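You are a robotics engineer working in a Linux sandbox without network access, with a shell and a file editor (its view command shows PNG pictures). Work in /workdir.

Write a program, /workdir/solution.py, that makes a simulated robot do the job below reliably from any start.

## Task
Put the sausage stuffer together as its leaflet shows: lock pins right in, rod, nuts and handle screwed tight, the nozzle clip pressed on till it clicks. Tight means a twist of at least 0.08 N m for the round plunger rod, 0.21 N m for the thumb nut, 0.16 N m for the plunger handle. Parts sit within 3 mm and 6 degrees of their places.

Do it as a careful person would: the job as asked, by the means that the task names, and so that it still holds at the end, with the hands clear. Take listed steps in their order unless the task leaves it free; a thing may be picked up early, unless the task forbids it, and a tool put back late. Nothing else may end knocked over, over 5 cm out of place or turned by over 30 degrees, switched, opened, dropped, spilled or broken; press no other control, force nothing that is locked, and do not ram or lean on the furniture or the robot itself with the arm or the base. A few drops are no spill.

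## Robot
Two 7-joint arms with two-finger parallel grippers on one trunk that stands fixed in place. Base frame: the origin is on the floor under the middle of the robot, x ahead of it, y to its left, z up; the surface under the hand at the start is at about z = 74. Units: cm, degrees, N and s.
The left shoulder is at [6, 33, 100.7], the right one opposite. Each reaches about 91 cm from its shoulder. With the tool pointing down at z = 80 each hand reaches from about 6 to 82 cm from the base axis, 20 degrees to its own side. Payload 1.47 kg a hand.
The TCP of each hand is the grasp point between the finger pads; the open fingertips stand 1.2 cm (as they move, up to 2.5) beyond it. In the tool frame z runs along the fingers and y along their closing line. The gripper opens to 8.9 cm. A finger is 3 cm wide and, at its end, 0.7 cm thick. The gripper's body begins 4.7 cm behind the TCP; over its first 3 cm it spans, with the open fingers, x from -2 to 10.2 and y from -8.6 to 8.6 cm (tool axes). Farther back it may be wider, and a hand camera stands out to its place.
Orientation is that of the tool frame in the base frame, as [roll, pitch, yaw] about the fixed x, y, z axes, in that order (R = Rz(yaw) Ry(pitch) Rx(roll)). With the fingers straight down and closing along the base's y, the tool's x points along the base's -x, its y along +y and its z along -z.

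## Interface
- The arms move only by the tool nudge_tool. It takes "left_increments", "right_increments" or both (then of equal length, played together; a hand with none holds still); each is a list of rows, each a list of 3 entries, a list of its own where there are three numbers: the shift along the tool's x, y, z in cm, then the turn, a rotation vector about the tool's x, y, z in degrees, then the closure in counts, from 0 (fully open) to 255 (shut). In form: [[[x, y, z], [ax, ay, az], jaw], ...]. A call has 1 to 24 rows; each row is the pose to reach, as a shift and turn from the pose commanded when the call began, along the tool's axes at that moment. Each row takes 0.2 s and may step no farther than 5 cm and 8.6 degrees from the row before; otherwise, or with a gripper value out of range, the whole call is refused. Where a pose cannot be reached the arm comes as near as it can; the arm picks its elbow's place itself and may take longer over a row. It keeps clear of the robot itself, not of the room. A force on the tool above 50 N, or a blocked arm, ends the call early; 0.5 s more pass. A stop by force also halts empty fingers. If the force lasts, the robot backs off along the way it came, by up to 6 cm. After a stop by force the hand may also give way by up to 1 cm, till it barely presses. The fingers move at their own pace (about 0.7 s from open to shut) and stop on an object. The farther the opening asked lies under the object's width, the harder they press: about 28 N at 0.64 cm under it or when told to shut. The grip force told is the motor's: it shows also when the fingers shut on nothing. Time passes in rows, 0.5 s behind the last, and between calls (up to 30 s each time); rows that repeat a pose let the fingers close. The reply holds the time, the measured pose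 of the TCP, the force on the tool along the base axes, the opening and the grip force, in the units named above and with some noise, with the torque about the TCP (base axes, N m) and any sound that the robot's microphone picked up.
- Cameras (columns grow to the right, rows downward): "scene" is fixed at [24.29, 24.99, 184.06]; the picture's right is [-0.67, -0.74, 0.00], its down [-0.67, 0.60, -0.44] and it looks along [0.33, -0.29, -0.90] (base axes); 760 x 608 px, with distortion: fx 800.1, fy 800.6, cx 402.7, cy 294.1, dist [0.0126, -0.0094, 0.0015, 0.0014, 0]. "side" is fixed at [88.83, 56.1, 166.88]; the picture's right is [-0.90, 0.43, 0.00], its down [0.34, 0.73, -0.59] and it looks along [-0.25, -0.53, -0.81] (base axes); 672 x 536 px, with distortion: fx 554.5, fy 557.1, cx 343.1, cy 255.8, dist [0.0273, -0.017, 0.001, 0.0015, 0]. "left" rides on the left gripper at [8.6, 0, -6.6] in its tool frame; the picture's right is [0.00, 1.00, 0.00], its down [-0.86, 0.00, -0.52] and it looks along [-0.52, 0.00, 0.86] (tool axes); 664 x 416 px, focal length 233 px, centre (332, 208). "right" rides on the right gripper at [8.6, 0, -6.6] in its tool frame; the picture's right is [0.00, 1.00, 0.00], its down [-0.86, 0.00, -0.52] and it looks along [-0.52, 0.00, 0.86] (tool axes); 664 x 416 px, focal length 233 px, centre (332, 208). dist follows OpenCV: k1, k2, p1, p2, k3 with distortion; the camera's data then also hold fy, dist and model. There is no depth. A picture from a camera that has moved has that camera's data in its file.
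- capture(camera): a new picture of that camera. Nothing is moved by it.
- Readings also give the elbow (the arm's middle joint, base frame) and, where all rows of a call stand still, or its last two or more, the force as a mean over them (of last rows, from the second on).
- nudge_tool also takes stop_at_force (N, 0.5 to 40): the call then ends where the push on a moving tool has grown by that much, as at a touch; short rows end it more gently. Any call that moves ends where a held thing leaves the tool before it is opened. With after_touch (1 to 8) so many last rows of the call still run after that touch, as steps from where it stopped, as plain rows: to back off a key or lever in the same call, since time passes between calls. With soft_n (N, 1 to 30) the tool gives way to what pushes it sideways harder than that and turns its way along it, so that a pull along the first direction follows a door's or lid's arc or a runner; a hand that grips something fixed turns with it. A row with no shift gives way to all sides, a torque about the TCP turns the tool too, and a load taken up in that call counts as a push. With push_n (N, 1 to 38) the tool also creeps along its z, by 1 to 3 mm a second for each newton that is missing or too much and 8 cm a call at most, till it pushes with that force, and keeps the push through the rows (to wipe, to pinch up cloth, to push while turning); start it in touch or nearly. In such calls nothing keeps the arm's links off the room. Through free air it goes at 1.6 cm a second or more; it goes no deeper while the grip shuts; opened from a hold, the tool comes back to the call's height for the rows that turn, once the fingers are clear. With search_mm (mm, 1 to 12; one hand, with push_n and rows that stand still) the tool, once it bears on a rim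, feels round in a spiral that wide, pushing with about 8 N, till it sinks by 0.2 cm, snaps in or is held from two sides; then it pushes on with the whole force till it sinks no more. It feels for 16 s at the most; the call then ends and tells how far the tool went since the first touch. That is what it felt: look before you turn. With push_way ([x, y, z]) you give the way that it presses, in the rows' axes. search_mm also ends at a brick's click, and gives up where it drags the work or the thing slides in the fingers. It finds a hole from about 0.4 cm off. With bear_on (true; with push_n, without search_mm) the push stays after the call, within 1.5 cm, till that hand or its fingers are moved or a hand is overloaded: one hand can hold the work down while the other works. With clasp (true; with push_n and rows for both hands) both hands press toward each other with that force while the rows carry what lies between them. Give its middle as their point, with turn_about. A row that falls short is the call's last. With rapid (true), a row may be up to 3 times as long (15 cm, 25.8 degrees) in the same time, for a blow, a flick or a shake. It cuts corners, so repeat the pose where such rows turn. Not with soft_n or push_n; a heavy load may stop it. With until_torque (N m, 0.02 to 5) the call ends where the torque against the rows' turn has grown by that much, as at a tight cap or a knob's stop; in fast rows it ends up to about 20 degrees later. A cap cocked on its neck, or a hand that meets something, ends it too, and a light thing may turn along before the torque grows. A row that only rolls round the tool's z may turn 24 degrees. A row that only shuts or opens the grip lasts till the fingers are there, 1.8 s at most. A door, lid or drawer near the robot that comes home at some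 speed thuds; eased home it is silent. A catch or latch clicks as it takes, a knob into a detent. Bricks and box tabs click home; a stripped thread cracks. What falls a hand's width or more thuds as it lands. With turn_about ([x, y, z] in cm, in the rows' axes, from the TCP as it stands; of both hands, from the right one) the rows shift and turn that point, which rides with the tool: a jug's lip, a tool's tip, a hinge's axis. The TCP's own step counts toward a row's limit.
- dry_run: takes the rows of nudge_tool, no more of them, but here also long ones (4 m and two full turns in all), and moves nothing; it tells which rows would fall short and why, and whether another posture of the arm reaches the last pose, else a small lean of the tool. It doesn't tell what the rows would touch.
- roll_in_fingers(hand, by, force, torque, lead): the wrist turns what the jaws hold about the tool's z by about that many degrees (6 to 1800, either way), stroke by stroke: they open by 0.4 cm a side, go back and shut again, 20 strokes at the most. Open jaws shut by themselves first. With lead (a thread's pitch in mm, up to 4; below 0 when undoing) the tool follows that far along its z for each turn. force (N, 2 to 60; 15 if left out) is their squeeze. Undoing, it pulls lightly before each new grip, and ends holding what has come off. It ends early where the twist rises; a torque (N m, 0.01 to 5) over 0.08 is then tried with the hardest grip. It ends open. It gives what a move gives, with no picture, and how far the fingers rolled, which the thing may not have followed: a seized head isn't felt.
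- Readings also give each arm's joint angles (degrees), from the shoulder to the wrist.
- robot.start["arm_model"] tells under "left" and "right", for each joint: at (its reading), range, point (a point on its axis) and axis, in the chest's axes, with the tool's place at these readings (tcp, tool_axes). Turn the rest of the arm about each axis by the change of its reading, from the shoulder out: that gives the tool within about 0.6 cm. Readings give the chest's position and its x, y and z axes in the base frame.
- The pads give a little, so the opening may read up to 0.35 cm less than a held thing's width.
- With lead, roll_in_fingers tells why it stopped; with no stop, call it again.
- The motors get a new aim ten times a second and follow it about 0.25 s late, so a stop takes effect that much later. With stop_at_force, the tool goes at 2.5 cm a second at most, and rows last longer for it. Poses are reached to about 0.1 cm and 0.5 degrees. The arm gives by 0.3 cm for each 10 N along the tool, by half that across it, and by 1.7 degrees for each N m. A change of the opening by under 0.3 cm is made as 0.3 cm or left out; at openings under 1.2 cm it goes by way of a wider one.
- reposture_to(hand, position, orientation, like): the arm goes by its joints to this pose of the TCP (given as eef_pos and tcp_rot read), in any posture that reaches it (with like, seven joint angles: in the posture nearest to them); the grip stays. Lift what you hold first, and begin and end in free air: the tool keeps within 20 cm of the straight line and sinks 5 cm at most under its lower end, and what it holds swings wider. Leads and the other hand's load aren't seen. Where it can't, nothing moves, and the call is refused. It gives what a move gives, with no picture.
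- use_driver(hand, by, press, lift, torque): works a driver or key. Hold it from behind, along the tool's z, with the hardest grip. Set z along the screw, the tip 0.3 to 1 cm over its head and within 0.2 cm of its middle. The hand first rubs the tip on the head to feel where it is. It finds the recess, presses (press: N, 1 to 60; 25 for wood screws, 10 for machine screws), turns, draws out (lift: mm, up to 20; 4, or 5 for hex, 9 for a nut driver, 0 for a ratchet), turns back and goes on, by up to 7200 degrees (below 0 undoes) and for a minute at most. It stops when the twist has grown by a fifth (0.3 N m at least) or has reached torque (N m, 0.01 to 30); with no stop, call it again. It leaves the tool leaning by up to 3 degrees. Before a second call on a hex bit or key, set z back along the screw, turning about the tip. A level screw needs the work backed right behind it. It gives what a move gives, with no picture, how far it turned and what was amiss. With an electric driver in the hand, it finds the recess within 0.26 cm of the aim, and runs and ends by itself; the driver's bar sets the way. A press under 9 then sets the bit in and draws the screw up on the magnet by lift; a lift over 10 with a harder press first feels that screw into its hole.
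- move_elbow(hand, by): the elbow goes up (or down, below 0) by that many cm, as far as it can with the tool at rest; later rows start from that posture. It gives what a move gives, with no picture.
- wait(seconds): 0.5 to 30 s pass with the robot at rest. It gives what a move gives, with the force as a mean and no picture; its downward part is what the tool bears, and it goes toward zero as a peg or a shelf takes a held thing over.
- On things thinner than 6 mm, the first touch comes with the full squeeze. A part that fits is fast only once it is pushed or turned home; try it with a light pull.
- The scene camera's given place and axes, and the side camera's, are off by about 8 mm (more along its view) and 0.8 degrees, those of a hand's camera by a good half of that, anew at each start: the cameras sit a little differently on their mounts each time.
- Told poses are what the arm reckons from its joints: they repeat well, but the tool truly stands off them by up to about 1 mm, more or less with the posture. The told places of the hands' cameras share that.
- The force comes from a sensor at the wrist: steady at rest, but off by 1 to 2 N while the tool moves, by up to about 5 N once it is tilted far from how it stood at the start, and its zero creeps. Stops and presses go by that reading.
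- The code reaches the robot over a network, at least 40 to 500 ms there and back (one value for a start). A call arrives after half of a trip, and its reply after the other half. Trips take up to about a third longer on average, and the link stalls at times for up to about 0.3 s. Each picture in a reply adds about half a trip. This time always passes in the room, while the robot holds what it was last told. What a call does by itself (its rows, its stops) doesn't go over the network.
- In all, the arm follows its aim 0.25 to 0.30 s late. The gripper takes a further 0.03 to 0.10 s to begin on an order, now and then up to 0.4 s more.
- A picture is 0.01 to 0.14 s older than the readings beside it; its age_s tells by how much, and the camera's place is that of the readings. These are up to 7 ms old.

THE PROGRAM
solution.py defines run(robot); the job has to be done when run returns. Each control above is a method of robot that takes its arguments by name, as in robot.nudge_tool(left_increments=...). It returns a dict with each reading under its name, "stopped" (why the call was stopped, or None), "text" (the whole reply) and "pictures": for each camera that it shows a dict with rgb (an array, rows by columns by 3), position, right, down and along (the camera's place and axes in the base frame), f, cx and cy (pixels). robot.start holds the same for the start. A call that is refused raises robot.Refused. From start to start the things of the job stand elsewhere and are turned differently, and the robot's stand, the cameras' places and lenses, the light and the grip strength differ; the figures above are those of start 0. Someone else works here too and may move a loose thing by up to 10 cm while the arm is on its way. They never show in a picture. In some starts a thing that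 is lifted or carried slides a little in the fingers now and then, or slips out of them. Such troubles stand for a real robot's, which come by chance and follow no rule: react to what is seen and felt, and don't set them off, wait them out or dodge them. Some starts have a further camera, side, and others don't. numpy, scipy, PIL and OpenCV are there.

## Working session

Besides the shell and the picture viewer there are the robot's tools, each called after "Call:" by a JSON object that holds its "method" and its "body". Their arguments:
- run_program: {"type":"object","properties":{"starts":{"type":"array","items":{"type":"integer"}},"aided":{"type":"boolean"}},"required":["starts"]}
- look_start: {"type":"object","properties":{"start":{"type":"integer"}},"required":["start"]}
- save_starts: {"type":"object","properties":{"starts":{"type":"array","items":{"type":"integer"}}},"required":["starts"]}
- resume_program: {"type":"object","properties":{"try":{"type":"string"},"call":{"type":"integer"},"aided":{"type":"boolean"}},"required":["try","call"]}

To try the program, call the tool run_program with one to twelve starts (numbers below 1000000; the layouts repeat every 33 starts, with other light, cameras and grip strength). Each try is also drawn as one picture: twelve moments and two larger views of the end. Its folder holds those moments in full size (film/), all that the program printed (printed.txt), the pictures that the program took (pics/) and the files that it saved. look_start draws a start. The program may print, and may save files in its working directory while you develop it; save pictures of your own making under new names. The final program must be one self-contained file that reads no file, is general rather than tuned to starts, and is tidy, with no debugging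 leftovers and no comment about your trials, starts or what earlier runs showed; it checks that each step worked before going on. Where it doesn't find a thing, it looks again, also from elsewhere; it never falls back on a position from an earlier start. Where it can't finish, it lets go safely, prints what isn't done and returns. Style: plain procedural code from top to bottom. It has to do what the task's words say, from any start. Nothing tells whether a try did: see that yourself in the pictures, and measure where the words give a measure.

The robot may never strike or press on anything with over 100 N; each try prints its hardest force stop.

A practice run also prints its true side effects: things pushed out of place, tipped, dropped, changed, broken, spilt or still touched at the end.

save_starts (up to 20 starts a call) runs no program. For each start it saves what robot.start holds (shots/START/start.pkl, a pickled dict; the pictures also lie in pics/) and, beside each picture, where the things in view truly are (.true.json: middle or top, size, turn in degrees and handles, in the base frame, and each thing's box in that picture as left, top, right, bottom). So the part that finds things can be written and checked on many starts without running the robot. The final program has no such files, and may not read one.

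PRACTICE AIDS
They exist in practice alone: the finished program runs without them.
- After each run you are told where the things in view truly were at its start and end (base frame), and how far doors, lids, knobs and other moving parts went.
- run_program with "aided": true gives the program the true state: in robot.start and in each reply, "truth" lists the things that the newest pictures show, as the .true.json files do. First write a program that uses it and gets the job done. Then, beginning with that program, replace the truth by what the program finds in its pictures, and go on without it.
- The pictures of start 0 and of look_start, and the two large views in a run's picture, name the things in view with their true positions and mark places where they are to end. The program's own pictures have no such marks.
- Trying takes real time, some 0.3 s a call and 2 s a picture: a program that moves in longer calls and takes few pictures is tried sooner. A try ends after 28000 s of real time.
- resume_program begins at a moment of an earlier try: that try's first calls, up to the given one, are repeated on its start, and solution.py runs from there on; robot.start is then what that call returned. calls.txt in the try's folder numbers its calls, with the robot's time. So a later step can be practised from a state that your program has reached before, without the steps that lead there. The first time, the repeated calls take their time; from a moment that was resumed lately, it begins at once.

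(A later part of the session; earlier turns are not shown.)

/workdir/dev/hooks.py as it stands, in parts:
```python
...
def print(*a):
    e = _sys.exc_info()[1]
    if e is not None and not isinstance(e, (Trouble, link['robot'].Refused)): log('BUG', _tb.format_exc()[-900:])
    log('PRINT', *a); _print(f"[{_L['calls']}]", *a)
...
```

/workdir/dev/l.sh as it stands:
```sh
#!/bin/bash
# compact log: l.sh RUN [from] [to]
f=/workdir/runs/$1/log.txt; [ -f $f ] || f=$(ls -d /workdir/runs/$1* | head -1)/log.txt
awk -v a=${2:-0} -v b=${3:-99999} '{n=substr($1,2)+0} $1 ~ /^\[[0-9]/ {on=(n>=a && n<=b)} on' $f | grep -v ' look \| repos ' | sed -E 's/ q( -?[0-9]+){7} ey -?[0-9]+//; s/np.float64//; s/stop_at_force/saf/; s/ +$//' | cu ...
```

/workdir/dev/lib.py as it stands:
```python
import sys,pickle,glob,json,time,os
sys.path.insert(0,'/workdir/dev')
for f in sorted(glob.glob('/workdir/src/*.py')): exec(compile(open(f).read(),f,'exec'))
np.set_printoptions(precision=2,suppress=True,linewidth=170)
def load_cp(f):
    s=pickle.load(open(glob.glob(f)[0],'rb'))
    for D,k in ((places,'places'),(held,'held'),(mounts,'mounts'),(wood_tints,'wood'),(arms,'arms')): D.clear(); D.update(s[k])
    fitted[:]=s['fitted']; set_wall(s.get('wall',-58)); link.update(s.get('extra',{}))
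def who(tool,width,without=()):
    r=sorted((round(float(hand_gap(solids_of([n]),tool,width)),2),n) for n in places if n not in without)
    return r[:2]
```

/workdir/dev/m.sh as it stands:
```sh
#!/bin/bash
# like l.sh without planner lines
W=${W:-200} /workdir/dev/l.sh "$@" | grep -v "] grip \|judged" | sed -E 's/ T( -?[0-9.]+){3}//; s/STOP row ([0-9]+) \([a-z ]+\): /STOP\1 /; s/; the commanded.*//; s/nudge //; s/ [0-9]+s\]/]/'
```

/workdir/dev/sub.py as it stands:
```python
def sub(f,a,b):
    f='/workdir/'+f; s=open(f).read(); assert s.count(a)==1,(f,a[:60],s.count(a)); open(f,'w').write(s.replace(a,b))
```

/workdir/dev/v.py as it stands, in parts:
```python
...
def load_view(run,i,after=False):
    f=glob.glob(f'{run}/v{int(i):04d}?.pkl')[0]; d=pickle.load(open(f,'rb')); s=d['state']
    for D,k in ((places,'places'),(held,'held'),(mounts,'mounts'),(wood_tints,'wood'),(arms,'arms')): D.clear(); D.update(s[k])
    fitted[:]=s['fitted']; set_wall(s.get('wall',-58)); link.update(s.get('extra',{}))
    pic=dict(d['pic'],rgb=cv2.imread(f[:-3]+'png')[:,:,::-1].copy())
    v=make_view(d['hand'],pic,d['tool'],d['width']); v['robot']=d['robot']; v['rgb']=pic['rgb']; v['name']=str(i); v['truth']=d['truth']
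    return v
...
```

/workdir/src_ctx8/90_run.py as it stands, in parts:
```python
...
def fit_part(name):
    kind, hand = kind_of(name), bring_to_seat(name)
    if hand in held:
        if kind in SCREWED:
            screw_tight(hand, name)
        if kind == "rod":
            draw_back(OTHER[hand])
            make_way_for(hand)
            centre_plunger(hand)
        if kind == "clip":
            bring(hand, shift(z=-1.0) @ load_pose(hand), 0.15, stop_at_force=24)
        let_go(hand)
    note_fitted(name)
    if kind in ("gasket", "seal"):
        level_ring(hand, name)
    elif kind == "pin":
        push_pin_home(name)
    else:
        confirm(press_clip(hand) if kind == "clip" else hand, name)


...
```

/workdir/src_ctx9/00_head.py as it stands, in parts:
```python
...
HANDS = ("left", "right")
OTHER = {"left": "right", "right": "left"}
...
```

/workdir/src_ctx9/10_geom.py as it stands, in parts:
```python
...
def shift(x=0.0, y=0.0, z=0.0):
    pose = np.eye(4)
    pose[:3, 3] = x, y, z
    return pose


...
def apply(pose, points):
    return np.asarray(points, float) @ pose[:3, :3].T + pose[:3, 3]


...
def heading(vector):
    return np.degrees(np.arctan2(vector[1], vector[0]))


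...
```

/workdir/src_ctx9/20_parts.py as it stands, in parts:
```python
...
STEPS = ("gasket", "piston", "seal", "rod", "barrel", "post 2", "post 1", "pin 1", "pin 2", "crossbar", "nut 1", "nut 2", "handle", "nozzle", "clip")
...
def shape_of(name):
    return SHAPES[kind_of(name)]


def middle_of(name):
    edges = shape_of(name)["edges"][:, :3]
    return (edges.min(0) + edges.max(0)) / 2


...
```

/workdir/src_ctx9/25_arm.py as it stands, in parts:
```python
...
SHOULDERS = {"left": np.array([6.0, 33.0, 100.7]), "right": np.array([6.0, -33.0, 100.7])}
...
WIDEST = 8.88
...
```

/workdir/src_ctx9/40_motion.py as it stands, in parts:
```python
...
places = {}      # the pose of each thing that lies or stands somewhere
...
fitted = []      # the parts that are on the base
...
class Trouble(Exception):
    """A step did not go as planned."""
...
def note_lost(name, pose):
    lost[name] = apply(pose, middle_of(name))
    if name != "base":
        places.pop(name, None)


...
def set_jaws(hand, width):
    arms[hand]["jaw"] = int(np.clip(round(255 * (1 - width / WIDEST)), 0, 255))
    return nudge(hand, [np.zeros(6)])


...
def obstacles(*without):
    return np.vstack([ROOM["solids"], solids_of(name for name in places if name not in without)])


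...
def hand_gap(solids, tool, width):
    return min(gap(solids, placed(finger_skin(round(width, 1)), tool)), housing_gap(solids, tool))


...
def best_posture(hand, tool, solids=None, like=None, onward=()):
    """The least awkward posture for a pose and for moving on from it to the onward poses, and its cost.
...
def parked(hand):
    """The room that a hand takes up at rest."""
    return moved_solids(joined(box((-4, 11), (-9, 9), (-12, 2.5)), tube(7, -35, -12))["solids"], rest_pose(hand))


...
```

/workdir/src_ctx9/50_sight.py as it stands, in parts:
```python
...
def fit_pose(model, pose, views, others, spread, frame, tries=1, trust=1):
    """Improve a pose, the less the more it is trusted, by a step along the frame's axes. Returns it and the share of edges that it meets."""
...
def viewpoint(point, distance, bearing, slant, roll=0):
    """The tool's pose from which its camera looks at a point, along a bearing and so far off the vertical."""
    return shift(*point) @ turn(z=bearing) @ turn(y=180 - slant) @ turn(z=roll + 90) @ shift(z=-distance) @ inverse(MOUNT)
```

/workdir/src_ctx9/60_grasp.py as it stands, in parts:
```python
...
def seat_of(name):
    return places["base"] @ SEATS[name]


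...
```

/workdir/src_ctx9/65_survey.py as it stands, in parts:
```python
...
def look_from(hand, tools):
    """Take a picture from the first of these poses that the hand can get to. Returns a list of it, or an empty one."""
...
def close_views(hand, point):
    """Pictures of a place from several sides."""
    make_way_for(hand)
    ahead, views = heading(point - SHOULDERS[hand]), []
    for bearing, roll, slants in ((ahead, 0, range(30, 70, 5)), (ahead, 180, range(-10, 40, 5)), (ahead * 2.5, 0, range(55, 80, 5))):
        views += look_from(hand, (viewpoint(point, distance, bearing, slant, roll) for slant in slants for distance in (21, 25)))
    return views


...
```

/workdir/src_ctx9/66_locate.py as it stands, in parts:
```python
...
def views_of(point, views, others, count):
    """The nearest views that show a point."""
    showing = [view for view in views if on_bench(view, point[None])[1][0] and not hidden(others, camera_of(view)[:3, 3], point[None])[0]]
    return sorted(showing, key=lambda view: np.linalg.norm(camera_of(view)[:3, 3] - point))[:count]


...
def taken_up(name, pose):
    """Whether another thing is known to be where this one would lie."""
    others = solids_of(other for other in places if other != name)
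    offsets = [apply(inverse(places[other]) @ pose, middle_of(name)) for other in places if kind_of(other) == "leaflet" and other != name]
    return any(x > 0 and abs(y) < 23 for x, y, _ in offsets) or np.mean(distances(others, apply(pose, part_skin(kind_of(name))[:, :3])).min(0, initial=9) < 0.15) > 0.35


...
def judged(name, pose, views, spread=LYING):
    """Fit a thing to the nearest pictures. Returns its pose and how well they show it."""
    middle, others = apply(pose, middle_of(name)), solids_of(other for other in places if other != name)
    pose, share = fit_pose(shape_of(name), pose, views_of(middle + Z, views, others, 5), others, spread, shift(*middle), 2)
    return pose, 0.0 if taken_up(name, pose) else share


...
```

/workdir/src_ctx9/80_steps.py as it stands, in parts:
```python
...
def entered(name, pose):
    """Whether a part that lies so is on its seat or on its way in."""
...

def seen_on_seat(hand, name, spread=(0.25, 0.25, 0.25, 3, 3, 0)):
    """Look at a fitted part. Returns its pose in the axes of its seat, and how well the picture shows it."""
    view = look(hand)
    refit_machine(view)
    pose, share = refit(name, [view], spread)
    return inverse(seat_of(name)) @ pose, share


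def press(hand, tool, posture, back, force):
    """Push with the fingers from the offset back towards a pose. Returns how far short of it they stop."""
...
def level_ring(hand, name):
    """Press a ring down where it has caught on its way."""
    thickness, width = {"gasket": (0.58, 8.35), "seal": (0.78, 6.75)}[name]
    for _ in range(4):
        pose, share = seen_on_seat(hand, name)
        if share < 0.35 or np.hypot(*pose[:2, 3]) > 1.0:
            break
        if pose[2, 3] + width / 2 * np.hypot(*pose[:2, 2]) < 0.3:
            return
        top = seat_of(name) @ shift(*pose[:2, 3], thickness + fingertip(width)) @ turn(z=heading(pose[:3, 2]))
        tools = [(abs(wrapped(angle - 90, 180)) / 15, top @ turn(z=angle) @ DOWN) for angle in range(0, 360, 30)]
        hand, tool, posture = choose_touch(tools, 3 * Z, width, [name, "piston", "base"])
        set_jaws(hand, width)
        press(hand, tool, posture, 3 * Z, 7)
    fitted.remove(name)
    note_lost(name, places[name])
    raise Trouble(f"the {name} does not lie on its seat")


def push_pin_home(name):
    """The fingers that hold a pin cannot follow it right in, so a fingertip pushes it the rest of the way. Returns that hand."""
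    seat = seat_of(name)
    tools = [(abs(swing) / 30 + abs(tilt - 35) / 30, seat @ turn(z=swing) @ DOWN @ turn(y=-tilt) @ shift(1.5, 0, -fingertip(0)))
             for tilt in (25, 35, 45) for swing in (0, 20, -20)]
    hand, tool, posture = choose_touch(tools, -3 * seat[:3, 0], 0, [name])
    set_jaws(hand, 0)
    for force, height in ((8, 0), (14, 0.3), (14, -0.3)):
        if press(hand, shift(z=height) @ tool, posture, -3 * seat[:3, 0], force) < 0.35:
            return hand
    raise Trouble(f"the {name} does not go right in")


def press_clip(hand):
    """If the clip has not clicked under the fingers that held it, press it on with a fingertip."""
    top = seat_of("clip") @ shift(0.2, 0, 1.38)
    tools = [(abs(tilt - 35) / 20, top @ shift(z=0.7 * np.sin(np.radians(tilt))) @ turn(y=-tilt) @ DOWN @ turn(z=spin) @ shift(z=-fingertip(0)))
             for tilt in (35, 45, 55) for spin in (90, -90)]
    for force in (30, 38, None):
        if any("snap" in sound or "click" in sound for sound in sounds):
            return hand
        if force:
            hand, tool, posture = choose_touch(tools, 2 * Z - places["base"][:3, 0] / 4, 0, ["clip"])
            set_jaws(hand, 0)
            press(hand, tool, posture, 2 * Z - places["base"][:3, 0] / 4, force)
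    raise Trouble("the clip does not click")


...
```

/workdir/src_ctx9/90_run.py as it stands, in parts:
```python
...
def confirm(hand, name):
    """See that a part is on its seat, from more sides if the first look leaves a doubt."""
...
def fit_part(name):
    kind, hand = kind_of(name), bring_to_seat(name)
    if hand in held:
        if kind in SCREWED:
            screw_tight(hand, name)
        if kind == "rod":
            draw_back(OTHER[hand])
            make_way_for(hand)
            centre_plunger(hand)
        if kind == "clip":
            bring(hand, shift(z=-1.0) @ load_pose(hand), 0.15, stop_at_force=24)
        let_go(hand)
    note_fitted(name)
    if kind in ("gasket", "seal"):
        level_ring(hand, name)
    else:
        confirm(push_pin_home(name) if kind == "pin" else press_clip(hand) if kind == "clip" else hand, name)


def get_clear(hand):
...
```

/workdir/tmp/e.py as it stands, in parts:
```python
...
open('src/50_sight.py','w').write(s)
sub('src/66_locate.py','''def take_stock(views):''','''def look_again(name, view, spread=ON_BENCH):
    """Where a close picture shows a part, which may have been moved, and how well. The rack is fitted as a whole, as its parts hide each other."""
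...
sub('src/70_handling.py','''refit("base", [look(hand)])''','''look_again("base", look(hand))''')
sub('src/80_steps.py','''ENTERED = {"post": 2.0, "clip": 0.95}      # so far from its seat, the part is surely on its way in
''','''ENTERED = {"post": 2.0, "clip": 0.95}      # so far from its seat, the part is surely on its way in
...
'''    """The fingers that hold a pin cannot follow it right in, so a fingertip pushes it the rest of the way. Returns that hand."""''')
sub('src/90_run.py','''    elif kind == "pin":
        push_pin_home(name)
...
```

```bash
cd /workdir; for s in 14 16 17 18 19 20 21 22 23 24 25 26; do echo "== $s $(tail -1 runs/042_start$s/log.txt)"; awk '/CHECKPOINT pin 1/,/CHECKPOINT crossbar/' runs/042_start$s/log.txt | awk '/pressed, short/{p=1;print} /CHECKPOINT|PRINT/{p=0} p&&/refit pin/' | cut -c1-130; done
```

```text
== 14 [1016 1782s] END real 3555 cpu 331
[374 730s] pressed, short 0.09
[375 730s] refit pin 1 54.22 15.29 77.79 | -0.0 -0.0 -2.1 moved 0.00 0.00 0.00 share 0.00
[386 750s] refit pin 1 53.96 15.50 77.79 | -0.7 -0.5 -1.9 moved -0.26 0.22 0.03 share 0.58
[417 807s] pressed, short -0.1
[418 807s] refit pin 2 53.63 -0.93 77.76 | -0.0 -0.0 -1.9 moved 0.00 0.00 0.00 share 0.00
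[433 837s] refit pin 2 53.51 -1.03 77.79 | -0.6 0.0 -0.0 moved -0.12 -0.02 0.02 share 0.69
== 16 [516 1082s] END real 2219 cpu 294
[377 786s] pressed, short -0.0
[378 786s] refit pin 1 53.94 18.02 77.51 | -0.0 -0.0 -2.4 moved 0.00 0.00 0.00 share 0.00
[389 807s] refit pin 1 53.84 18.09 77.47 | 0.2 -0.7 -2.1 moved -0.10 0.08 -0.01 share 0.65
[420 868s] pressed, short 0.1
[421 868s] refit pin 2 53.25 1.77 77.53 | -0.0 -0.0 -2.4 moved 0.00 0.00 0.00 share 0.00
[421 868s] refit pin 2 53.25 1.77 77.53 | -0.0 -0.0 -2.4 moved 0.00 0.00 0.00 share 0.00
== 17 [876 1568s] END real 3233 cpu 356
[393 790s] pressed, short 0.02
[394 790s] refit pin 1 56.64 10.79 77.63 | 0.0 -0.0 -2.4 moved 0.00 0.00 0.00 share 0.00
[406 810s] refit pin 1 56.47 10.75 77.68 | 0.7 -0.5 -1.5 moved -0.17 0.00 0.07 share 0.52
[436 868s] pressed, short 0.04
[437 868s] refit pin 2 55.99 -5.51 77.59 | 0.0 -0.0 -2.3 moved 0.00 0.00 0.00 share 0.00
[445 880s] refit pin 2 55.81 -5.42 77.58 | -1.1 -0.1 -3.9 moved -0.18 0.02 -0.00 share 0.68
== 18 [735 1569s] END real 2972 cpu 267
[322 729s] pressed, short 0.06
[323 729s] refit pin 1 56.10 6.29 77.63 | 0.0 0.0 2.5 moved 0.00 0.00 0.00 share 0.00
[331 744s] refit pin 1 55.91 6.27 77.72 | 0.6 -0.0 1.7 moved -0.19 -0.05 0.10 share 0.63
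[362 813s] pressed, short -0.01
[363 813s] refit pin 2 56.79 -10.04 77.65 | 0.0 0.0 2.5 moved 0.00 0.00 0.00 share 0.00
[375 839s] refit pin 2 56.71 -10.02 77.52 | -1.3 -1.1 2.8 moved -0.08 0.03 -0.08 share 0.91
== 19 [743 1425s] END real 2811 cpu 258
[317 642s] pressed, short 0.05
[318 642s] refit pin 1 53.75 15.55 77.61 | 0.0 0.0 -0.4 moved 0.00 0.00 0.00 share 0.00
[333 669s] refit pin 1 53.61 15.38 77.67 | 1.1 -0.4 0.3 moved -0.15 -0.14 0.07 share 0.62
[367 741s] pressed, short -0.07
[368 741s] refit pin 2 53.62 -0.78 77.54 | 0.0 0.0 -0.5 moved 0.00 0.00 0.00 share 0.00
[380 763s] refit pin 2 53.51 -0.74 77.46 | 0.2 -1.4 0.0 moved -0.10 0.06 -0.01 share 0.91
== 20 [796 1675s] END real 3129 cpu 294
[381 874s] pressed, short 0.01
[382 874s] refit pin 1 53.42 13.92 77.68 | 0.0 -0.0 0.2 moved 0.00 0.00 0.00 share 0.00
[394 898s] refit pin 1 53.35 13.89 77.58 | 0.2 -0.9 1.4 moved -0.07 0.02 -0.06 share 0.79
[425 962s] pressed, short 0.01
[426 962s] refit pin 2 53.51 -2.34 77.73 | 0.0 -0.0 -0.0 moved 0.00 0.00 0.00 share 0.00
[438 987s] refit pin 2 53.44 -2.40 77.60 | -0.5 -0.4 0.0 moved -0.07 -0.06 -0.10 share 0.59
== 21 [489 937s] END real 2046 cpu 251
[356 657s] pressed, short 0.08
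[357 657s] refit pin 1 54.05 17.21 77.69 | 0.0 -0.0 -3.4 moved 0.00 0.00 0.00 share 0.00
[367 674s] refit pin 1 54.04 17.52 77.50 | -0.2 -0.8 -4.6 moved -0.02 0.25 -0.16 share 0.62
[395 737s] pressed, short 0.0
[396 737s] refit pin 2 53.11 0.93 77.60 | 0.0 -0.0 -3.3 moved 0.00 0.00 0.00 share 0.00
[396 737s] refit pin 2 53.11 0.93 77.60 | 0.0 -0.0 -3.3 moved 0.00 0.00 0.00 share 0.00
== 22 [755 1410s] END real 2878 cpu 306
[336 660s] pressed, short 0.03
[337 660s] refit pin 1 53.35 15.67 77.64 | 0.0 0.0 0.0 moved 0.00 0.00 0.00 share 0.00
[349 681s] refit pin 1 53.25 15.48 77.52 | 1.0 -0.6 3.0 moved -0.10 -0.06 -0.10 share 0.61
[382 756s] pressed, short 0.04
[383 756s] refit pin 2 53.30 -0.71 77.59 | -0.0 0.0 -0.0 moved 0.00 0.00 0.00 share 0.00
[395 776s] refit pin 2 53.14 -0.76 77.54 | 0.6 0.2 0.0 moved -0.16 -0.04 -0.06 share 0.83
== 23 [742 1435s] END real 2862 cpu 276
[343 715s] pressed, short 0.06
[344 715s] refit pin 1 56.70 7.12 77.59 | 0.0 -0.0 3.0 moved 0.00 0.00 0.00 share 0.00
[352 728s] refit pin 1 56.51 7.20 77.50 | -0.5 -0.5 3.6 moved -0.20 0.11 -0.07 share 0.74
[378 778s] pressed, short 0.06
[379 778s] refit pin 2 57.53 -9.17 77.65 | 0.0 -0.0 3.0 moved 0.00 0.00 0.00 share 0.00
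[388 792s] refit pin 2 57.40 -9.13 77.59 | -0.7 -0.7 3.3 moved -0.13 0.05 -0.02 share 0.62
== 24 [756 1456s] END real 3017 cpu 285
[320 669s] pressed, short 0.05
[321 669s] refit pin 1 56.98 11.54 77.73 | 0.0 0.0 -3.2 moved 0.00 0.00 0.00 share 0.00
[333 692s] refit pin 1 56.89 11.55 77.53 | 0.6 -0.9 -3.2 moved -0.10 0.02 -0.16 share 0.59
[365 758s] pressed, short -0.03
[366 758s] refit pin 2 56.10 -4.69 77.62 | 0.0 0.0 -3.4 moved 0.00 0.00 0.00 share 0.00
[374 771s] refit pin 2 55.97 -4.74 77.63 | -0.3 -0.2 -3.5 moved -0.13 -0.05 0.01 share 0.91
== 25 [467 929s] END real 2107 cpu 284
[328 640s] pressed, short -0.0
[329 640s] refit pin 1 54.17 15.36 77.70 | -0.0 0.0 -3.7 moved 0.00 0.00 0.00 share 0.00
[339 656s] refit pin 1 54.00 15.37 77.60 | 0.6 -0.7 -2.5 moved -0.16 0.06 -0.07 share 0.65
[373 731s] pressed, short 0.07
[374 731s] refit pin 2 53.11 -0.94 77.64 | -0.0 0.0 -3.7 moved 0.00 0.00 0.00 share 0.00
[374 731s] refit pin 2 53.11 -0.94 77.64 | -0.0 0.0 -3.7 moved 0.00 0.00 0.00 share 0.00
== 26 [717 1417s] END real 2748 cpu 243
[314 656s] pressed, short 0.07
[315 656s] refit pin 1 53.20 15.38 77.59 | 0.0 0.0 0.3 moved 0.00 0.00 0.00 share 0.00
[327 680s] refit pin 1 53.07 15.36 77.52 | 0.7 -1.5 1.0 moved -0.13 0.01 -0.00 share 0.82
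[356 738s] pressed, short 0.07
[357 738s] refit pin 2 53.31 -0.99 77.64 | 0.0 0.0 0.3 moved 0.00 0.00 0.00 share 0.00
[369 761s] refit pin 2 53.17 -0.83 77.63 | -0.7 -0.5 -0.3 moved -0.15 0.13 0.01 share 0.72
```

```bash
cd /workdir && dev/m.sh 042_start16 418 516 | grep -v "] l \|] r " | cut -c1-170 | head -40; grep "judged pin" runs/042_start16/log.txt | tail -9; cat > tmp/cv.py <<'E'
exec(open('/workdir/dev/v.py').read().split("if __name__")[0])
import warnings; warnings.filterwarnings('ignore')
for run,i in (('042_start16',421),('042_start21',396),('042_start25',374)):
    v=load_view('/workdir/runs/'+run,i); point=apply(places['pin 2'],middle_of('pin 2')); print(run,v['hand'],point)
    for hand in HANDS:
        solids=np.vstack([obstacles(),parked(OTHER[hand])]); ahead=heading(point-SHOULDERS[hand])
        for name,bearing,roll,slants in (('a',ahead,0,range(30,70,5)),('b',ahead,180,range(-10,40,5)),('c',ahead*2.5,0,range(55,80,5)),('d',0,0,range(20,70,5)),('e',0,180,range(10,60,5))):
            r=[]
            for s in slants:
                for d in (21,25):
                    T=viewpoint(point,d,bearing,s,roll); r.append((round(best_posture(hand,T,solids)[1],1),round(float(hand_gap(solids,T,WIDEST)),1),s,d))
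            ok=[x for x in r if x[1]>3]
            print('  ',hand,name,min(ok) if ok else 'nogap',max(x[1] for x in r))
E
OMP_NUM_THREADS=1 python3 tmp/cv.py | sed 's/np.float64//g'
```

```text
[420] pressed, short 0.1
[421] machine moved -0.05 0.02 -0.09 0.00 -0.00 0.22 share 0.76
[421] refit pin 2 53.25 1.77 77.53 | -0.0 -0.0 -2.4 moved 0.00 0.00 0.00 share 0.00
[421] refit pin 2 53.25 1.77 77.53 | -0.0 -0.0 -2.4 moved 0.00 0.00 0.00 share 0.00
[421] LOST pin 2 53.25 1.77 77.53 | -0.0 -0.0 -2.4 [('lock pin', [56.4, 18.0, 77.6], -96.0, 93, [76.2, 78.9]), ('lock pin', [55.7, 1.7, 77.6], -89.0, 93, [76.2, 78.9])]
[421] PRINT Trouble: the pin 2 is not on its seat.
[421] RECOVER (False,) held [] lost ['pin 2']
[442] find pin 2 NOT FOUND cpu 10
[477] find pin 2 NOT FOUND cpu 9
[512] find pin 2 NOT FOUND cpu 9
[512] PRINT Trouble: the pin 2 cannot be found.
[516] PRINT Not done: pin 2, crossbar, nut 1, nut 2, handle, nozzle, clip.
[516] END real 2219 cpu 294
[21 40s] judged pin 1 51.92 10.50 74.83 | 0.0 -0.0 -19.1 0.92
[21 40s] judged pin 2 49.94 14.54 74.83 | 0.0 -0.0 5.8 0.86
[442 908s] judged pin 2 54.05 -8.20 74.81 | 0.0 -0.0 86.2 0.40
[442 908s] judged pin 2 55.78 1.27 76.50 | 2.2 2.9 172.3 0.46
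[477 989s] judged pin 2 51.66 -23.33 74.80 | 0.0 0.0 -1.8 0.26
[477 989s] judged pin 2 55.26 1.76 77.61 | -13.0 16.6 -171.2 0.42
[512 1065s] judged pin 2 54.20 -8.17 74.84 | -0.0 -0.0 85.6 0.32
[512 1065s] judged pin 2 55.21 1.72 78.01 | -18.0 27.4 -170.9 0.41
042_start16 left [55.76  1.64 77.62]
   left a nogap 2.5
   left b nogap 2.7
   left c nogap -0.3
   left d ((0.1), 3.3, 45, 25) 4.0
   left e ((1.6), 3.7, 25, 21) 4.0
   right a ((0.2), 4.0, 65, 21) 4.0
   right b ((0.1), 3.7, 0, 25) 4.0
   right c ((0.1), 4.0, 55, 21) 4.0
   right d ((0.2), 3.3, 45, 25) 4.0
   right e ((1.2), 3.7, 25, 21) 4.0
042_start21 left [55.62  0.96 77.75]
   left a nogap 2.5
   left b nogap 2.7
   left c nogap -0.4
   left d ((0.1), 3.4, 45, 25) 4.0
   left e ((1.5), 4.0, 30, 21) 4.0
   right a ((0.2), 4.0, 65, 21) 4.0
   right b ((0.1), 3.7, 0, 25) 4.0
   right c ((0.1), 4.0, 55, 21) 4.0
   right d ((0.1), 3.4, 45, 25) 4.0
   right e ((1.2), 3.3, 15, 25) 4.0
042_start25 left [55.58 -1.16 77.68]
   left a nogap 2.3
   left b nogap 2.5
   left c nogap -0.5
   left d ((0.1), 3.5, 45, 25) 4.0
   left e ((1.4), 3.3, 15, 25) 4.0
   right a ((0.2), 4.0, 65, 21) 4.0
   right b ((0.1), 3.6, 0, 25) 4.0
   right c ((0.1), 4.0, 55, 21) 4.0
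   right d ((0.1), 3.5, 45, 25) 4.0
   right e ((0.9), 3.1, 20, 21) 4.0
```

```bash
cd /workdir && python3 - <<'E'
exec(open('/workdir/dev/sub.py').read())
sub('src/66_locate.py','''    pose, share = fit_pose(shape_of(name), pose, views_of(middle + Z, views, others, 5), others, spread, shift(*middle), 2)
    return pose, 0.0 if taken_up(name, pose) else share
''','''    near_seat = name in STEPS and np.linalg.norm(middle - apply(seat_of(name), middle_of(name))) < 2
    near = views_of(middle + Z, views, others[:0] if near_seat else others, 5)
    pose, share = fit_pose(shape_of(name), pose, near, others, spread, shift(*middle), 2)
    return pose, 0.0 if taken_up(name, pose) and not (near_seat and entered(name, pose)) else share
''')
sub('src/65_survey.py','''        views += look_from(hand, (viewpoint(point, distance, bearing, slant, roll) for slant in slants for distance in (21, 25)))''',
'''        views += look_from(hand, (viewpoint(point, distance, way, slant, roll) for way in (bearing, 0) for slant in slants for distance in (21, 25)))''')
E
cat > tmp/fs.py <<'E'
exec(open('/workdir/dev/v.py').read().split("if __name__")[0])
import warnings; warnings.filterwarnings('ignore')
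def T(run,lo,hi,names,drop=()):
    run='/workdir/runs/'+run
    V=[load_view(run,i) for i in sorted(int(f.split('/')[-1][1:5]) for f in glob.glob(run+'/v*.pkl')) if lo<i<=hi]
    for k in [k for k in places if k.startswith('missing')]: del places[k]
    for n in names:
        out=[]
        for up in (0,0.7):
            p,s=judged(n,seat_of(n)@shift(z=up),V); out.append((round(s,2),(p-seat_of(n))[:3,3].round(2).tolist()))
        print(run[-11:],len(V),n,'fitted' if n in fitted else 'absent',out)
T('042_start16',421,442,['pin 2','pin 1','barrel','crossbar','post 1','nozzle'])
T('042_start16',442,477,['pin 2','pin 1'])
T('042_start21',124,147,['gasket','piston','seal','rod','barrel'])
T('042_start20',91,114,['gasket'])
T('042_start17',177,200,['gasket','seal','piston','rod','barrel'])
T('041_start1',345,366,['pin 1','pin 2','post 1','post 2'])
T('041_start1',631,652,['crossbar','nut 1','nut 2','handle','clip','nozzle'])
E
OMP_NUM_THREADS=1 python3 tmp/fs.py | sed 's/np.float64//g'
```

```text
042_start16 8 pin 2 absent [((0.67), [-0.09, 0.07, -0.0]), ((0.48), [-0.38, -0.26, 0.68])]
042_start16 8 pin 1 fitted [((0.56), [-0.08, -0.14, 0.0]), ((0.52), [-0.28, 0.15, 0.68])]
042_start16 8 barrel fitted [((0.85), [-0.08, 0.02, 0.01]), ((0.79), [-0.13, 0.02, 0.12])]
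042_start16 8 crossbar absent [((0.15), [-0.01, 0.06, -0.0]), ((0.13), [-0.13, -0.04, 0.68])]
042_start16 8 post 1 fitted [((0.8), [0.06, -0.01, 0.02]), ((0.68), [0.05, -0.0, 0.68])]
042_start16 8 nozzle absent [((0.1), [0.09, 0.03, 0.0]), ((0.11), [-0.21, 0.05, 0.7])]
042_start16 11 pin 2 absent [((0.68), [-0.08, 0.12, 0.02]), (0.0, [-0.11, -0.23, 0.68])]
042_start16 11 pin 1 fitted [((0.65), [-0.02, -0.05, 0.01]), (0.0, [-0.08, 0.11, 0.7])]
042_start21 8 gasket fitted [((0.71), [0.12, -0.02, -0.07]), ((0.5), [-0.01, 0.05, 0.62])]
042_start21 8 piston fitted [((0.72), [0.08, -0.16, -0.03]), ((0.62), [0.03, -0.11, 0.19])]
042_start21 8 seal absent [((0.29), [0.06, -0.12, 0.01]), ((0.19), [-0.39, 0.29, 0.64])]
042_start21 8 rod absent [((0.25), [0.37, 0.35, 0.01]), ((0.22), [0.05, -0.06, 0.69])]
042_start21 8 barrel absent [((0.24), [-0.5, 0.27, -0.04]), ((0.28), [0.28, -0.03, 0.77])]
042_start20 8 gasket absent [((0.22), [0.15, 0.04, -0.02]), ((0.21), [0.68, 0.08, 0.67])]
042_start17 8 gasket fitted [((0.75), [-0.05, -0.0, 0.0]), ((0.55), [-0.17, 0.06, 0.37])]
042_start17 8 seal fitted [((0.83), [-0.05, 0.12, 0.06]), ((0.81), [-0.1, 0.13, 0.16])]
042_start17 8 piston fitted [((0.73), [-0.06, 0.1, 0.03]), ((0.68), [-0.12, 0.13, 0.17])]
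042_start17 8 rod absent [((0.39), [-0.0, 0.44, -0.05]), ((0.39), [-0.0, 0.43, 0.66])]
042_start17 8 barrel absent [((0.37), [0.26, -0.06, -0.03]), ((0.39), [0.27, -0.08, 0.78])]
/041_start1 8 pin 1 absent [(0.0, [1.21, -0.62, 0.0]), (0.0, [0.9, -0.55, 0.71])]
/041_start1 8 pin 2 absent [(0.0, [1.05, 0.32, 0.0]), (0.0, [0.57, 0.46, 0.7])]
/041_start1 8 post 1 absent [((0.33), [0.09, -0.05, -0.0]), ((0.33), [-0.41, -0.31, 0.67])]
/041_start1 8 post 2 absent [((0.3), [-0.12, -0.24, -0.02]), ((0.32), [0.3, 0.47, 0.68])]
/041_start1 8 crossbar fitted [((0.92), [-0.06, 0.05, 0.12]), ((0.9), [-0.12, 0.04, 0.19])]
/041_start1 8 nut 1 fitted [((0.89), [0.09, -0.04, 0.12]), ((0.61), [-0.16, 0.06, 0.34])]
/041_start1 8 nut 2 absent [((0.21), [-0.02, -0.1, -0.02]), ((0.18), [-0.45, -0.06, 0.71])]
/041_start1 8 handle absent [((0.04), [-0.09, 0.05, 0.0]), ((0.05), [0.06, 0.12, 0.7])]
/041_start1 8 clip absent [((0.19), [0.05, 0.56, 0.0]), ((0.2), [-0.06, -0.29, 0.7])]
/041_start1 8 nozzle absent [((0.13), [-0.35, -0.03, -0.0]), ((0.13), [-0.02, 0.14, 0.7])]
```

```bash
cd /workdir && python3 - <<'E'
exec(open('/workdir/dev/sub.py').read())
sub('src/80_steps.py',"so a fingertip pushes it the rest of the way. Returns that hand.","so a fingertip pushes it the rest of the way and feels where it stops.")
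sub('src/80_steps.py','''        if press(hand, shift(z=height) @ tool, posture, -3 * seat[:3, 0], force) < 0.35:
            return hand
''','''        short = press(hand, shift(z=height) @ tool, posture, -3 * seat[:3, 0], force)
        if short < -0.35:
            not_fitted(name)
        if short < 0.35:
            return
''')
sub('src/80_steps.py','''    fitted.remove(name)
    note_lost(name, places[name])
    raise Trouble(f"the {name} does not lie on its seat")
''','''    not_fitted(name)
''')
sub('src/80_steps.py','''def seen_on_seat(''','''def not_fitted(name):
    fitted.remove(name)
    note_lost(name, places[name])
    raise Trouble(f"the {name} is not on its seat")


def seen_on_seat(''')
sub('src/90_run.py','''    fitted.remove(name)
    note_lost(name, places[name])
    raise Trouble(f"the {name} is not on its seat")
''','''    not_fitted(name)
''')
sub('src/90_run.py','''    else:
        confirm(push_pin_home(name) if kind == "pin" else press_clip(hand) if kind == "clip" else hand, name)
''','''    elif kind == "pin":
        push_pin_home(name)
    else:
        confirm(press_clip(hand) if kind == "clip" else hand, name)
''')
sub('src/80_steps.py','''            press(hand, tool, posture, 2 * Z - places["base"][:3, 0] / 4, force)
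''','''            press(hand, tool, posture, 2 * Z - places["base"][:3, 0] / 4, force)
            set_jaws(hand, 7)
''')
E
dev/m.sh 042_start17 62 100 | cut -c1-210; dev/m.sh 042_start22 548 568 | cut -c1-210
```

```text
[62] l 1r j182  36.59 1.47 76.67 | -179.9 0.1 -70.5 F 0.0 -0.1 0.2 w 2.56 0.0
[63] l 7r j182  36.60 1.42 81.70 | -179.9 0.0 -70.5 F 0.4 -0.1 0.6 w 2.56 0.1
[64] refit pin 2 36.88 0.62 74.81 | 0.0 0.0 109.2 moved 0.06 -0.02 -0.00 share 0.89
[64] again pin 2 36.88 0.62 74.81 | 0.0 0.0 109.2 share 0.89 [('lock pin', [45.0, 14.9, 74.8], 150.0, 90, [74.0, 75.6]), ('lock pin', [36.1, 3.0, 74.8], 20.0, 90, [74.0, 75.6])]
[66] r 1r j119  34.00 -27.01 104.04 | -179.9 -0.1 0.0 F 0.0 0.2 0.2 w 4.72 0.0
[68] refit nut 1 54.49 -5.11 74.01 | -0.0 0.0 0.0 moved -0.04 0.01 -0.00 share 0.99
[68] again nut 1 54.49 -5.11 74.01 | -0.0 0.0 0.0 share 0.99 [('thumb nut', [57.8, -13.9, 74.9], 122.0, 0, [74.0, 75.8]), ('thumb nut', [54.6, -5.1, 74.9], -85.0, 0, [74.0, 75.8])]
[69] r 1r j119  54.48 -5.17 80.98 | 179.9 0.0 -0.1 F 0.0 0.3 0.1 w 4.72 0.1
[70] r 8r j119 {'saf': 8} 54.47 -5.14 77.01 | 179.9 0.0 -0.1 F 0.0 0.2 0.4 w 4.72 0.1
[71] r 1r j255  54.50 -5.09 76.99 | 179.9 -0.1 -0.1 F 0.0 0.2 0.2 w 0.0 22.9
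[72] r 1r j119  54.49 -5.09 76.97 | 179.9 0.0 -0.1 F 0.0 0.1 0.2 w 4.72 0.1
[72] PRINT Trouble: the fingers did not close on the nut 1 as they should.
[72] RECOVER (False,) held [] lost []
[73] r 1r j119  54.49 -5.09 76.97 | 179.9 0.0 -0.1 F 0.0 0.1 0.3 w 4.72 0.1
[74] r 7r j119  54.47 -5.11 81.98 | 180.0 -0.1 -0.1 F 0.0 0.3 0.2 w 4.72 0.0
[75] r 1r j119  54.47 -5.11 81.96 | 179.9 0.0 -0.1 F -0.3 0.2 0.0 w 4.72 0.0
[77] refit nut 1 54.53 -5.05 74.01 | -0.0 0.0 0.0 moved 0.04 0.05 -0.00 share 0.02
[77] again nut 1 54.53 -5.05 74.01 | -0.0 0.0 0.0 share 0.02 [('thumb nut', [57.8, -13.9, 74.9], 122.0, 0, [74.0, 75.8]), ('thumb nut', [47.9, -1.9, 74.9], -81.0, 0, [74.0, 75.8])]
[77] LOST nut 1 54.49 -5.11 74.01 | -0.0 0.0 0.0 [('thumb nut', [57.8, -13.9, 74.9], 122.0, 0, [74.0, 75.8]), ('thumb nut', [47.9, -1.9, 74.9], -81.0, 0, [74.0, 75.8])]
[77] PRINT Trouble: the nut 1 is not where it was.
[77] RECOVER (True,) held [] lost ['nut 1']
[78] r 1r j119  54.47 -5.11 81.96 | 179.9 0.0 -0.1 F -0.3 0.2 0.1 w 4.72 0.0
[79] r 7r j119  54.46 -5.12 87.00 | 180.0 -0.1 -0.1 F -0.2 0.2 0.2 w 4.72 0.0
[81] l 1r j0  33.96 30.99 103.99 | 180.0 0.2 0.0 F -0.1 -0.2 0.5 w 8.88 0.0
[91] r 1r j0  34.02 -27.00 104.05 | 179.9 0.0 0.0 F -0.2 0.2 0.1 w 8.88 0.1
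[99] find nut 1 47.94 -1.78 74.02 | -0.0 0.0 0.0 cpu 6
[548] r 2r j255  56.53 -0.77 96.41 | -180.0 -0.1 148.6 F -1.9 0.4 -0.1 w 2.88 28.0
[549] r 2r j255  56.53 -0.77 96.41 | -180.0 0.0 144.7 F -1.9 0.2 -0.1 w 2.83 28.1
[550] r 2r j255  56.52 -0.76 96.41 | 180.0 0.0 140.6 F -1.8 0.2 0.0 w 2.83 27.9
[550] TIGHT nut 2 True 16
[551] r 1r j139  56.52 -0.76 96.41 | 180.0 0.0 140.0 F -1.9 0.3 0.2 w 4.07 0.2
[552] r 7r j139  56.55 -0.82 101.40 | 180.0 0.0 140.0 F -2.0 0.4 -0.3 w 4.07 0.0
[553] machine moved -0.01 -0.02 -0.07 -0.00 -0.00 0.34 share 0.81
[553] refit nut 2 56.56 -0.78 93.32 | 0.1 0.0 0.2 moved -0.07 -0.00 -0.01 share 0.95
[553] CHECKPOINT handle
[555] l 1r j113  34.01 31.00 103.99 | 179.9 -0.1 0.0 F 0.4 0.5 0.1 w 4.97 0.2
[557] refit handle 59.40 30.26 75.08 | -58.0 90.0 0.0 moved -1.55 0.14 -0.01 share 0.08
[557] again handle 55.04 31.50 75.08 | -51.9 90.0 0.0 share 0.59 [('plunger handle', [56.0, 32.8, 75.1], 142.0, 90, [74.0, 76.2])]
[557] PRINT Trouble: the handle has moved.
[557] RECOVER (False,) held [] lost []
[558] l 1r j113  57.58 35.07 81.83 | 180.0 14.9 140.0 F 0.3 0.7 -0.1 w 4.97 0.0
[560] refit handle 53.47 31.02 75.08 | -51.2 90.0 0.0 moved -1.56 -0.50 -0.01 share 0.48
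[560] again handle 51.87 32.31 75.10 | -51.5 90.0 0.0 share 0.94 [('plunger handle', [52.8, 33.6, 75.1], 141.0, 90, [74.0, 76.2])]
[560] PRINT Trouble: the handle has moved.
[560] RECOVER (True,) held [] lost []
[561] l 1r j0  51.61 36.20 81.76 | -179.8 15.1 141.7 F 0.6 0.4 0.3 w 8.88 0.1
```

```bash
cd /workdir && dev/m.sh 042_start14 434 470 | grep -v "] l 1r\|] r 1r" | cut -c1-200 | head -30;  grep -n "CHECKPOINT" runs/042_start14/log.txt | cut -c1-60 | tr '\n' ';'; echo; dev/m.sh 042_start14 925 1016 | cut -c1-180 | grep -v "] l 1r\|] r 1r" | head -70
```

```text
[436] refit crossbar 67.73 -16.19 74.11 | -0.0 -0.0 2.4 moved -0.09 0.04 0.04 share 0.93
[436] again crossbar 67.73 -16.19 74.11 | -0.0 -0.0 2.4 share 0.93 [('red crossbar', [67.6, -16.2, 74.7], -88.0, 0, [74.0, 75.4])]
[438] r 8r j111 {'saf': 8} 67.72 -16.27 76.97 | -179.9 -14.9 92.4 F 0.0 0.0 -0.1 w 5.02 0.1
[440] r 4r j255 {'saf': 12} 67.74 -16.38 79.02 | -179.9 -14.9 92.4 F -0.2 0.0 -2.7 w 3.19 26.0
[441] held crossbar change 0.07 0.01 -0.07 -0.01 -0.18 0.09 share 0.98
[442] LOST crossbar 65.17 -7.74 85.26 | -0.5 5.6 1.4 [('red crossbar', [67.7, -16.2, 76.7], -88.0, 0, [76.0, 77.4])]
[442] PRINT Trouble: the crossbar slipped out of the fingers.
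[442] RECOVER (False,) held [] lost ['crossbar']
[444] r 7r j221  66.37 -8.69 99.30 | 179.8 -16.1 91.6 F -0.1 0.2 -0.4 w 1.22 0.0
[464] find crossbar 69.10 -10.00 74.09 | 0.0 -0.0 2.7 cpu 9
[467] refit crossbar 68.89 -10.04 74.13 | 0.0 -0.0 2.6 moved -0.21 -0.04 0.04 share 0.98
[467] again crossbar 68.89 -10.04 74.13 | 0.0 -0.0 2.6 share 0.98 [('red crossbar', [68.8, -10.0, 74.7], -87.0, 0, [74.0, 75.4])]
[469] r 8r j111 {'saf': 8} 68.93 -10.16 77.03 | -179.9 -14.9 92.6 F 0.1 0.1 -0.1 w 5.02 0.0
1:[0 0s] CHECKPOINT survey;67:[34 98s] CHECKPOINT bring_base_near;214:[91 219s] CHECKPOINT gasket;246:[110 245s] CHECKPOINT piston;283:[131 280s] CHECKPOINT seal;345:[164 336s] CHECKPOINT rod;494:[281 533s] CHECKPOINT barrel;528:[301 577s] CHECKPOINT post 2;563:[323 616s] CHECKPOINT post 1;598:[345 658s] CHECKPOINT pin 1;655:[386 750s] CHECKPOINT pin 2;718:[433 837s] CHECKPOINT crossbar;791:[483 938s] CHECKPOINT nut 1;931:[605 1128s] CHECKPOINT nut 2;1102:[759 1336s] CHECKPOINT handle;1273:[905 1552s] CHECKPOINT nozzle;1310:[927 1592s] CHECKPOINT clip;
[926] l 7r j159  46.41 3.78 83.74 | 149.2 12.5 171.3 F -0.4 0.0 1.3 w 3.27 0.1
[927] machine moved 0.04 0.05 0.02 -0.00 0.00 -0.08 share 0.79
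[927] refit nozzle 52.01 7.07 78.04 | 0.0 -2.2 -1.8 moved -0.07 -0.00 -0.12 share 0.91
[927] CHECKPOINT clip
[933] refit clip 60.65 36.50 74.80 | 18.0 90.0 0.0 moved -0.38 -0.07 0.01 share 0.58
[933] again clip 60.65 36.50 74.80 | 18.0 90.0 0.0 share 0.58 [('nozzle clip', [60.9, 36.5, 74.7], 72.0, 90, [74.0, 75.4])]
[935] l 8r j45 {'saf': 8} 61.12 36.39 76.79 | -179.9 30.2 -17.9 F 0.1 0.0 1.4 w 7.3 0.0
[937] l 4r j255 {'saf': 12} 61.04 36.40 78.77 | -179.9 30.2 -17.9 F 0.0 0.0 1.1 w 5.93 26.3
[938] held clip change 0.01 -0.00 -0.00 -0.00 -0.10 0.06 share 0.49
[938] held clip change -1.30 -0.00 1.68 -0.01 0.37 0.02 share 0.59
[938] PRINT Trouble: the left arm has no clear way.
[938] RECOVER (False,) held ['clip'] lost []
[938] PRINT Trouble: the left arm has no clear way.
[938] RECOVER (True,) held ['clip'] lost []
[943] held clip change 0.00 -0.00 -0.01 -0.01 -0.15 0.05 share 0.47
[943] held clip change -1.32 -0.00 1.70 0.01 0.38 -0.02 share 0.59
[944] l 3r j255 {'saf': 5} 42.48 -6.22 77.18 | -179.7 29.7 -20.9 F 0.0 0.0 1.2 w 5.89 26.3
[945] l 5r j255 {'saf': 3} 42.52 -6.22 76.75 | -179.8 29.7 -20.9 F 0.1 -0.2 1.6 w 5.89 25.9  STOP5 force as was asked
[947] l 7r j51  44.77 -7.04 81.07 | -179.8 29.7 -20.8 F 0.0 0.1 1.2 w 7.11 0.1
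[948] refit clip 41.95 -6.13 74.66 | 20.5 90.0 0.0 moved -0.12 -0.10 0.00 share 0.48
[948] again clip 41.95 -6.13 74.66 | 20.5 90.0 0.0 share 0.48 [('nozzle clip', [42.4, -6.1, 74.7], 69.0, 90, [74.0, 75.4])]
[975] refit clip 42.40 -6.13 74.74 | 21.0 90.0 0.0 moved -0.07 0.04 0.00 share 0.64
[975] again clip 42.40 -6.13 74.74 | 21.0 90.0 0.0 share 0.64 [('nozzle clip', [42.4, -6.1, 74.7], 69.0, 90, [74.0, 75.4])]
[977] r 8r j45 {'saf': 8} 42.75 -6.25 76.72 | -179.8 30.0 -20.8 F -0.2 0.0 -0.4 w 7.37 0.1
[979] r 4r j255 {'saf': 12} 42.78 -6.27 78.74 | -179.8 30.0 -20.8 F -0.1 0.1 -0.6 w 5.89 26.0
[980] held clip change -0.02 -0.00 -0.02 -0.03 0.07 0.16 share 0.54
[980] held clip change -1.37 -0.00 1.79 -0.02 0.34 0.05 share 0.60
[983] REFUSED reposture_to it found no way there; nothing moved
[984] REFUSED reposture_to it found no way there; nothing moved
[989] held clip change 0.03 0.00 -0.00 -0.01 -0.14 0.06 share 0.79
[989] held clip change 0.08 -0.00 -0.05 0.00 0.00 -0.00 share 0.80
[989] machine moved -0.04 0.14 0.01 -0.00 -0.00 -0.03 share 0.80
[990] r 3r j255 {'saf': 5} 49.63 7.27 82.41 | 180.0 -59.9 -1.2 F -0.4 0.5 -0.3 w 5.89 25.7
[991] held clip change -0.02 0.00 0.00 -0.02 0.11 0.07 share 0.74
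[991] held clip change -0.04 0.00 0.02 -0.02 0.04 0.04 share 0.74
[991] machine moved -0.02 -0.02 0.03 -0.00 0.00 0.02 share 0.76
[992] lined up clip err -0.01 -0.02 2.05 0.22 0.17 -0.00 [('nozzle clip', [51.6, 7.2, 81.9], 89.0, 0, [80.5, 83.3])]
[993] r 16r j255 {'saf': 4} 49.65 7.31 80.37 | -179.9 -60.1 -1.4 F -0.1 0.4 0.2 w 5.89 25.8  STOP16 force as was asked
[993] inserted clip 0.03 0.01 0.01 0.27 -0.13 -0.12
[994] r 7r j255 {'saf': 24} 49.70 7.36 80.28 | -179.6 -60.9 -1.9 F -2.0 -1.8 15.2 w 5.89 26.0
[996] r 7r j51  45.28 7.46 81.92 | 179.5 -60.0 -0.6 F -0.1 0.5 -0.4 w 7.11 0.1
[1006] l 17r j255 {'saf': 30} 50.21 7.31 83.32 | -134.2 0.0 -91.4 F -5.3 3.2 17.3 w 0.0 17.1
[1007] l 6r j255  49.78 7.32 87.08 | -134.9 0.1 -91.4 F 0.6 0.1 1.5 w 0.0 17.4
[1007] pressed, short -0.27
[1010] l 18r j255 {'saf': 38} 50.14 7.32 83.23 | -134.1 0.1 -91.3 F -9.9 5.7 22.9 w 0.0 17.0   ['heard: snap']
[1011] l 7r j255  49.84 7.39 87.05 | -134.9 0.1 -91.4 F 0.4 0.0 1.3 w 0.0 17.6
[1011] pressed, short -0.35
[1012] machine moved -0.17 -0.03 -0.11 0.00 -0.00 -0.53 share 0.89
[1012] refit clip 51.42 7.34 79.86 | -0.1 0.4 -1.7 moved -0.00 0.06 -0.02 share 0.88
[1014] l 7r j221  46.28 7.40 90.65 | -134.9 0.1 -91.4 F 0.4 0.2 1.5 w 1.22 0.0
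[1016] PRINT The sausage stuffer is put together.
[1016] END real 3555 cpu 331
```

```bash
cd /workdir && grep -h -A0 "'saf': 24\|stop_at_force': 24" runs/04[12]_start*/log.txt | sed -E 's/.*\| ([-0-9. ]+) F ([-0-9. ]+) T.* w ([0-9.]+ [0-9.]+).*ey [0-9-]+(.*)/\1 F \2 w \3 \4/' | cut -c1-150; python3 dev/v.py 042_start14 "933 938 948 975 980" 5 330 clip
```

```text
-179.8 41.2 174.3 F -4.2 2.5 12.1 w 5.88 28.0    
--
-179.5 44.8 -179.6 F -2.5 1.6 16.1 w 5.88 28.0    
--
179.8 -61.1 1.0 F -7.4 3.1 11.3 w 5.88 27.8    
--
179.9 -46.9 3.8 F -1.2 0.6 8.2 w 5.88 28.2    
--
-179.9 41.9 -175.7 F -1.8 2.3 13.8 w 5.92 28.0    
--
179.5 -60.9 0.9 F -2.2 2.4 18.3 w 5.87 28.0    
--
179.8 -44.4 1.4 F -0.8 2.7 15.6 w 5.93 27.4    
--
179.1 -61.1 -0.3 F -2.1 3.5 16.1 w 5.88 28.1    
--
-179.6 -60.9 -1.9 F -2.0 -1.8 15.2 w 5.89 26.0    
--
179.9 -60.6 -2.1 F -7.3 3.2 17.7 w 5.92 28.2    
--
179.4 -61.4 3.2 F -4.9 4.9 18.9 w 5.87 28.0    
--
-180.0 46.1 -179.8 F -4.0 4.9 16.3 w 5.92 27.3    
--
179.9 45.6 -179.5 F -7.5 2.3 14.8 w 5.89 27.8    
--
179.7 -75.7 0.9 F -4.9 4.2 21.0 w 5.89 27.9    ['heard: snap']
--
-179.9 45.7 -176.7 F -5.2 -2.8 16.0 w 5.89 28.4    
--
179.2 -61.3 -2.4 F -6.1 3.4 14.8 w 5.91 28.1    
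--
179.9 -60.8 0.9 F -6.0 5.9 18.9 w 5.87 27.8    ['heard: snap']
```

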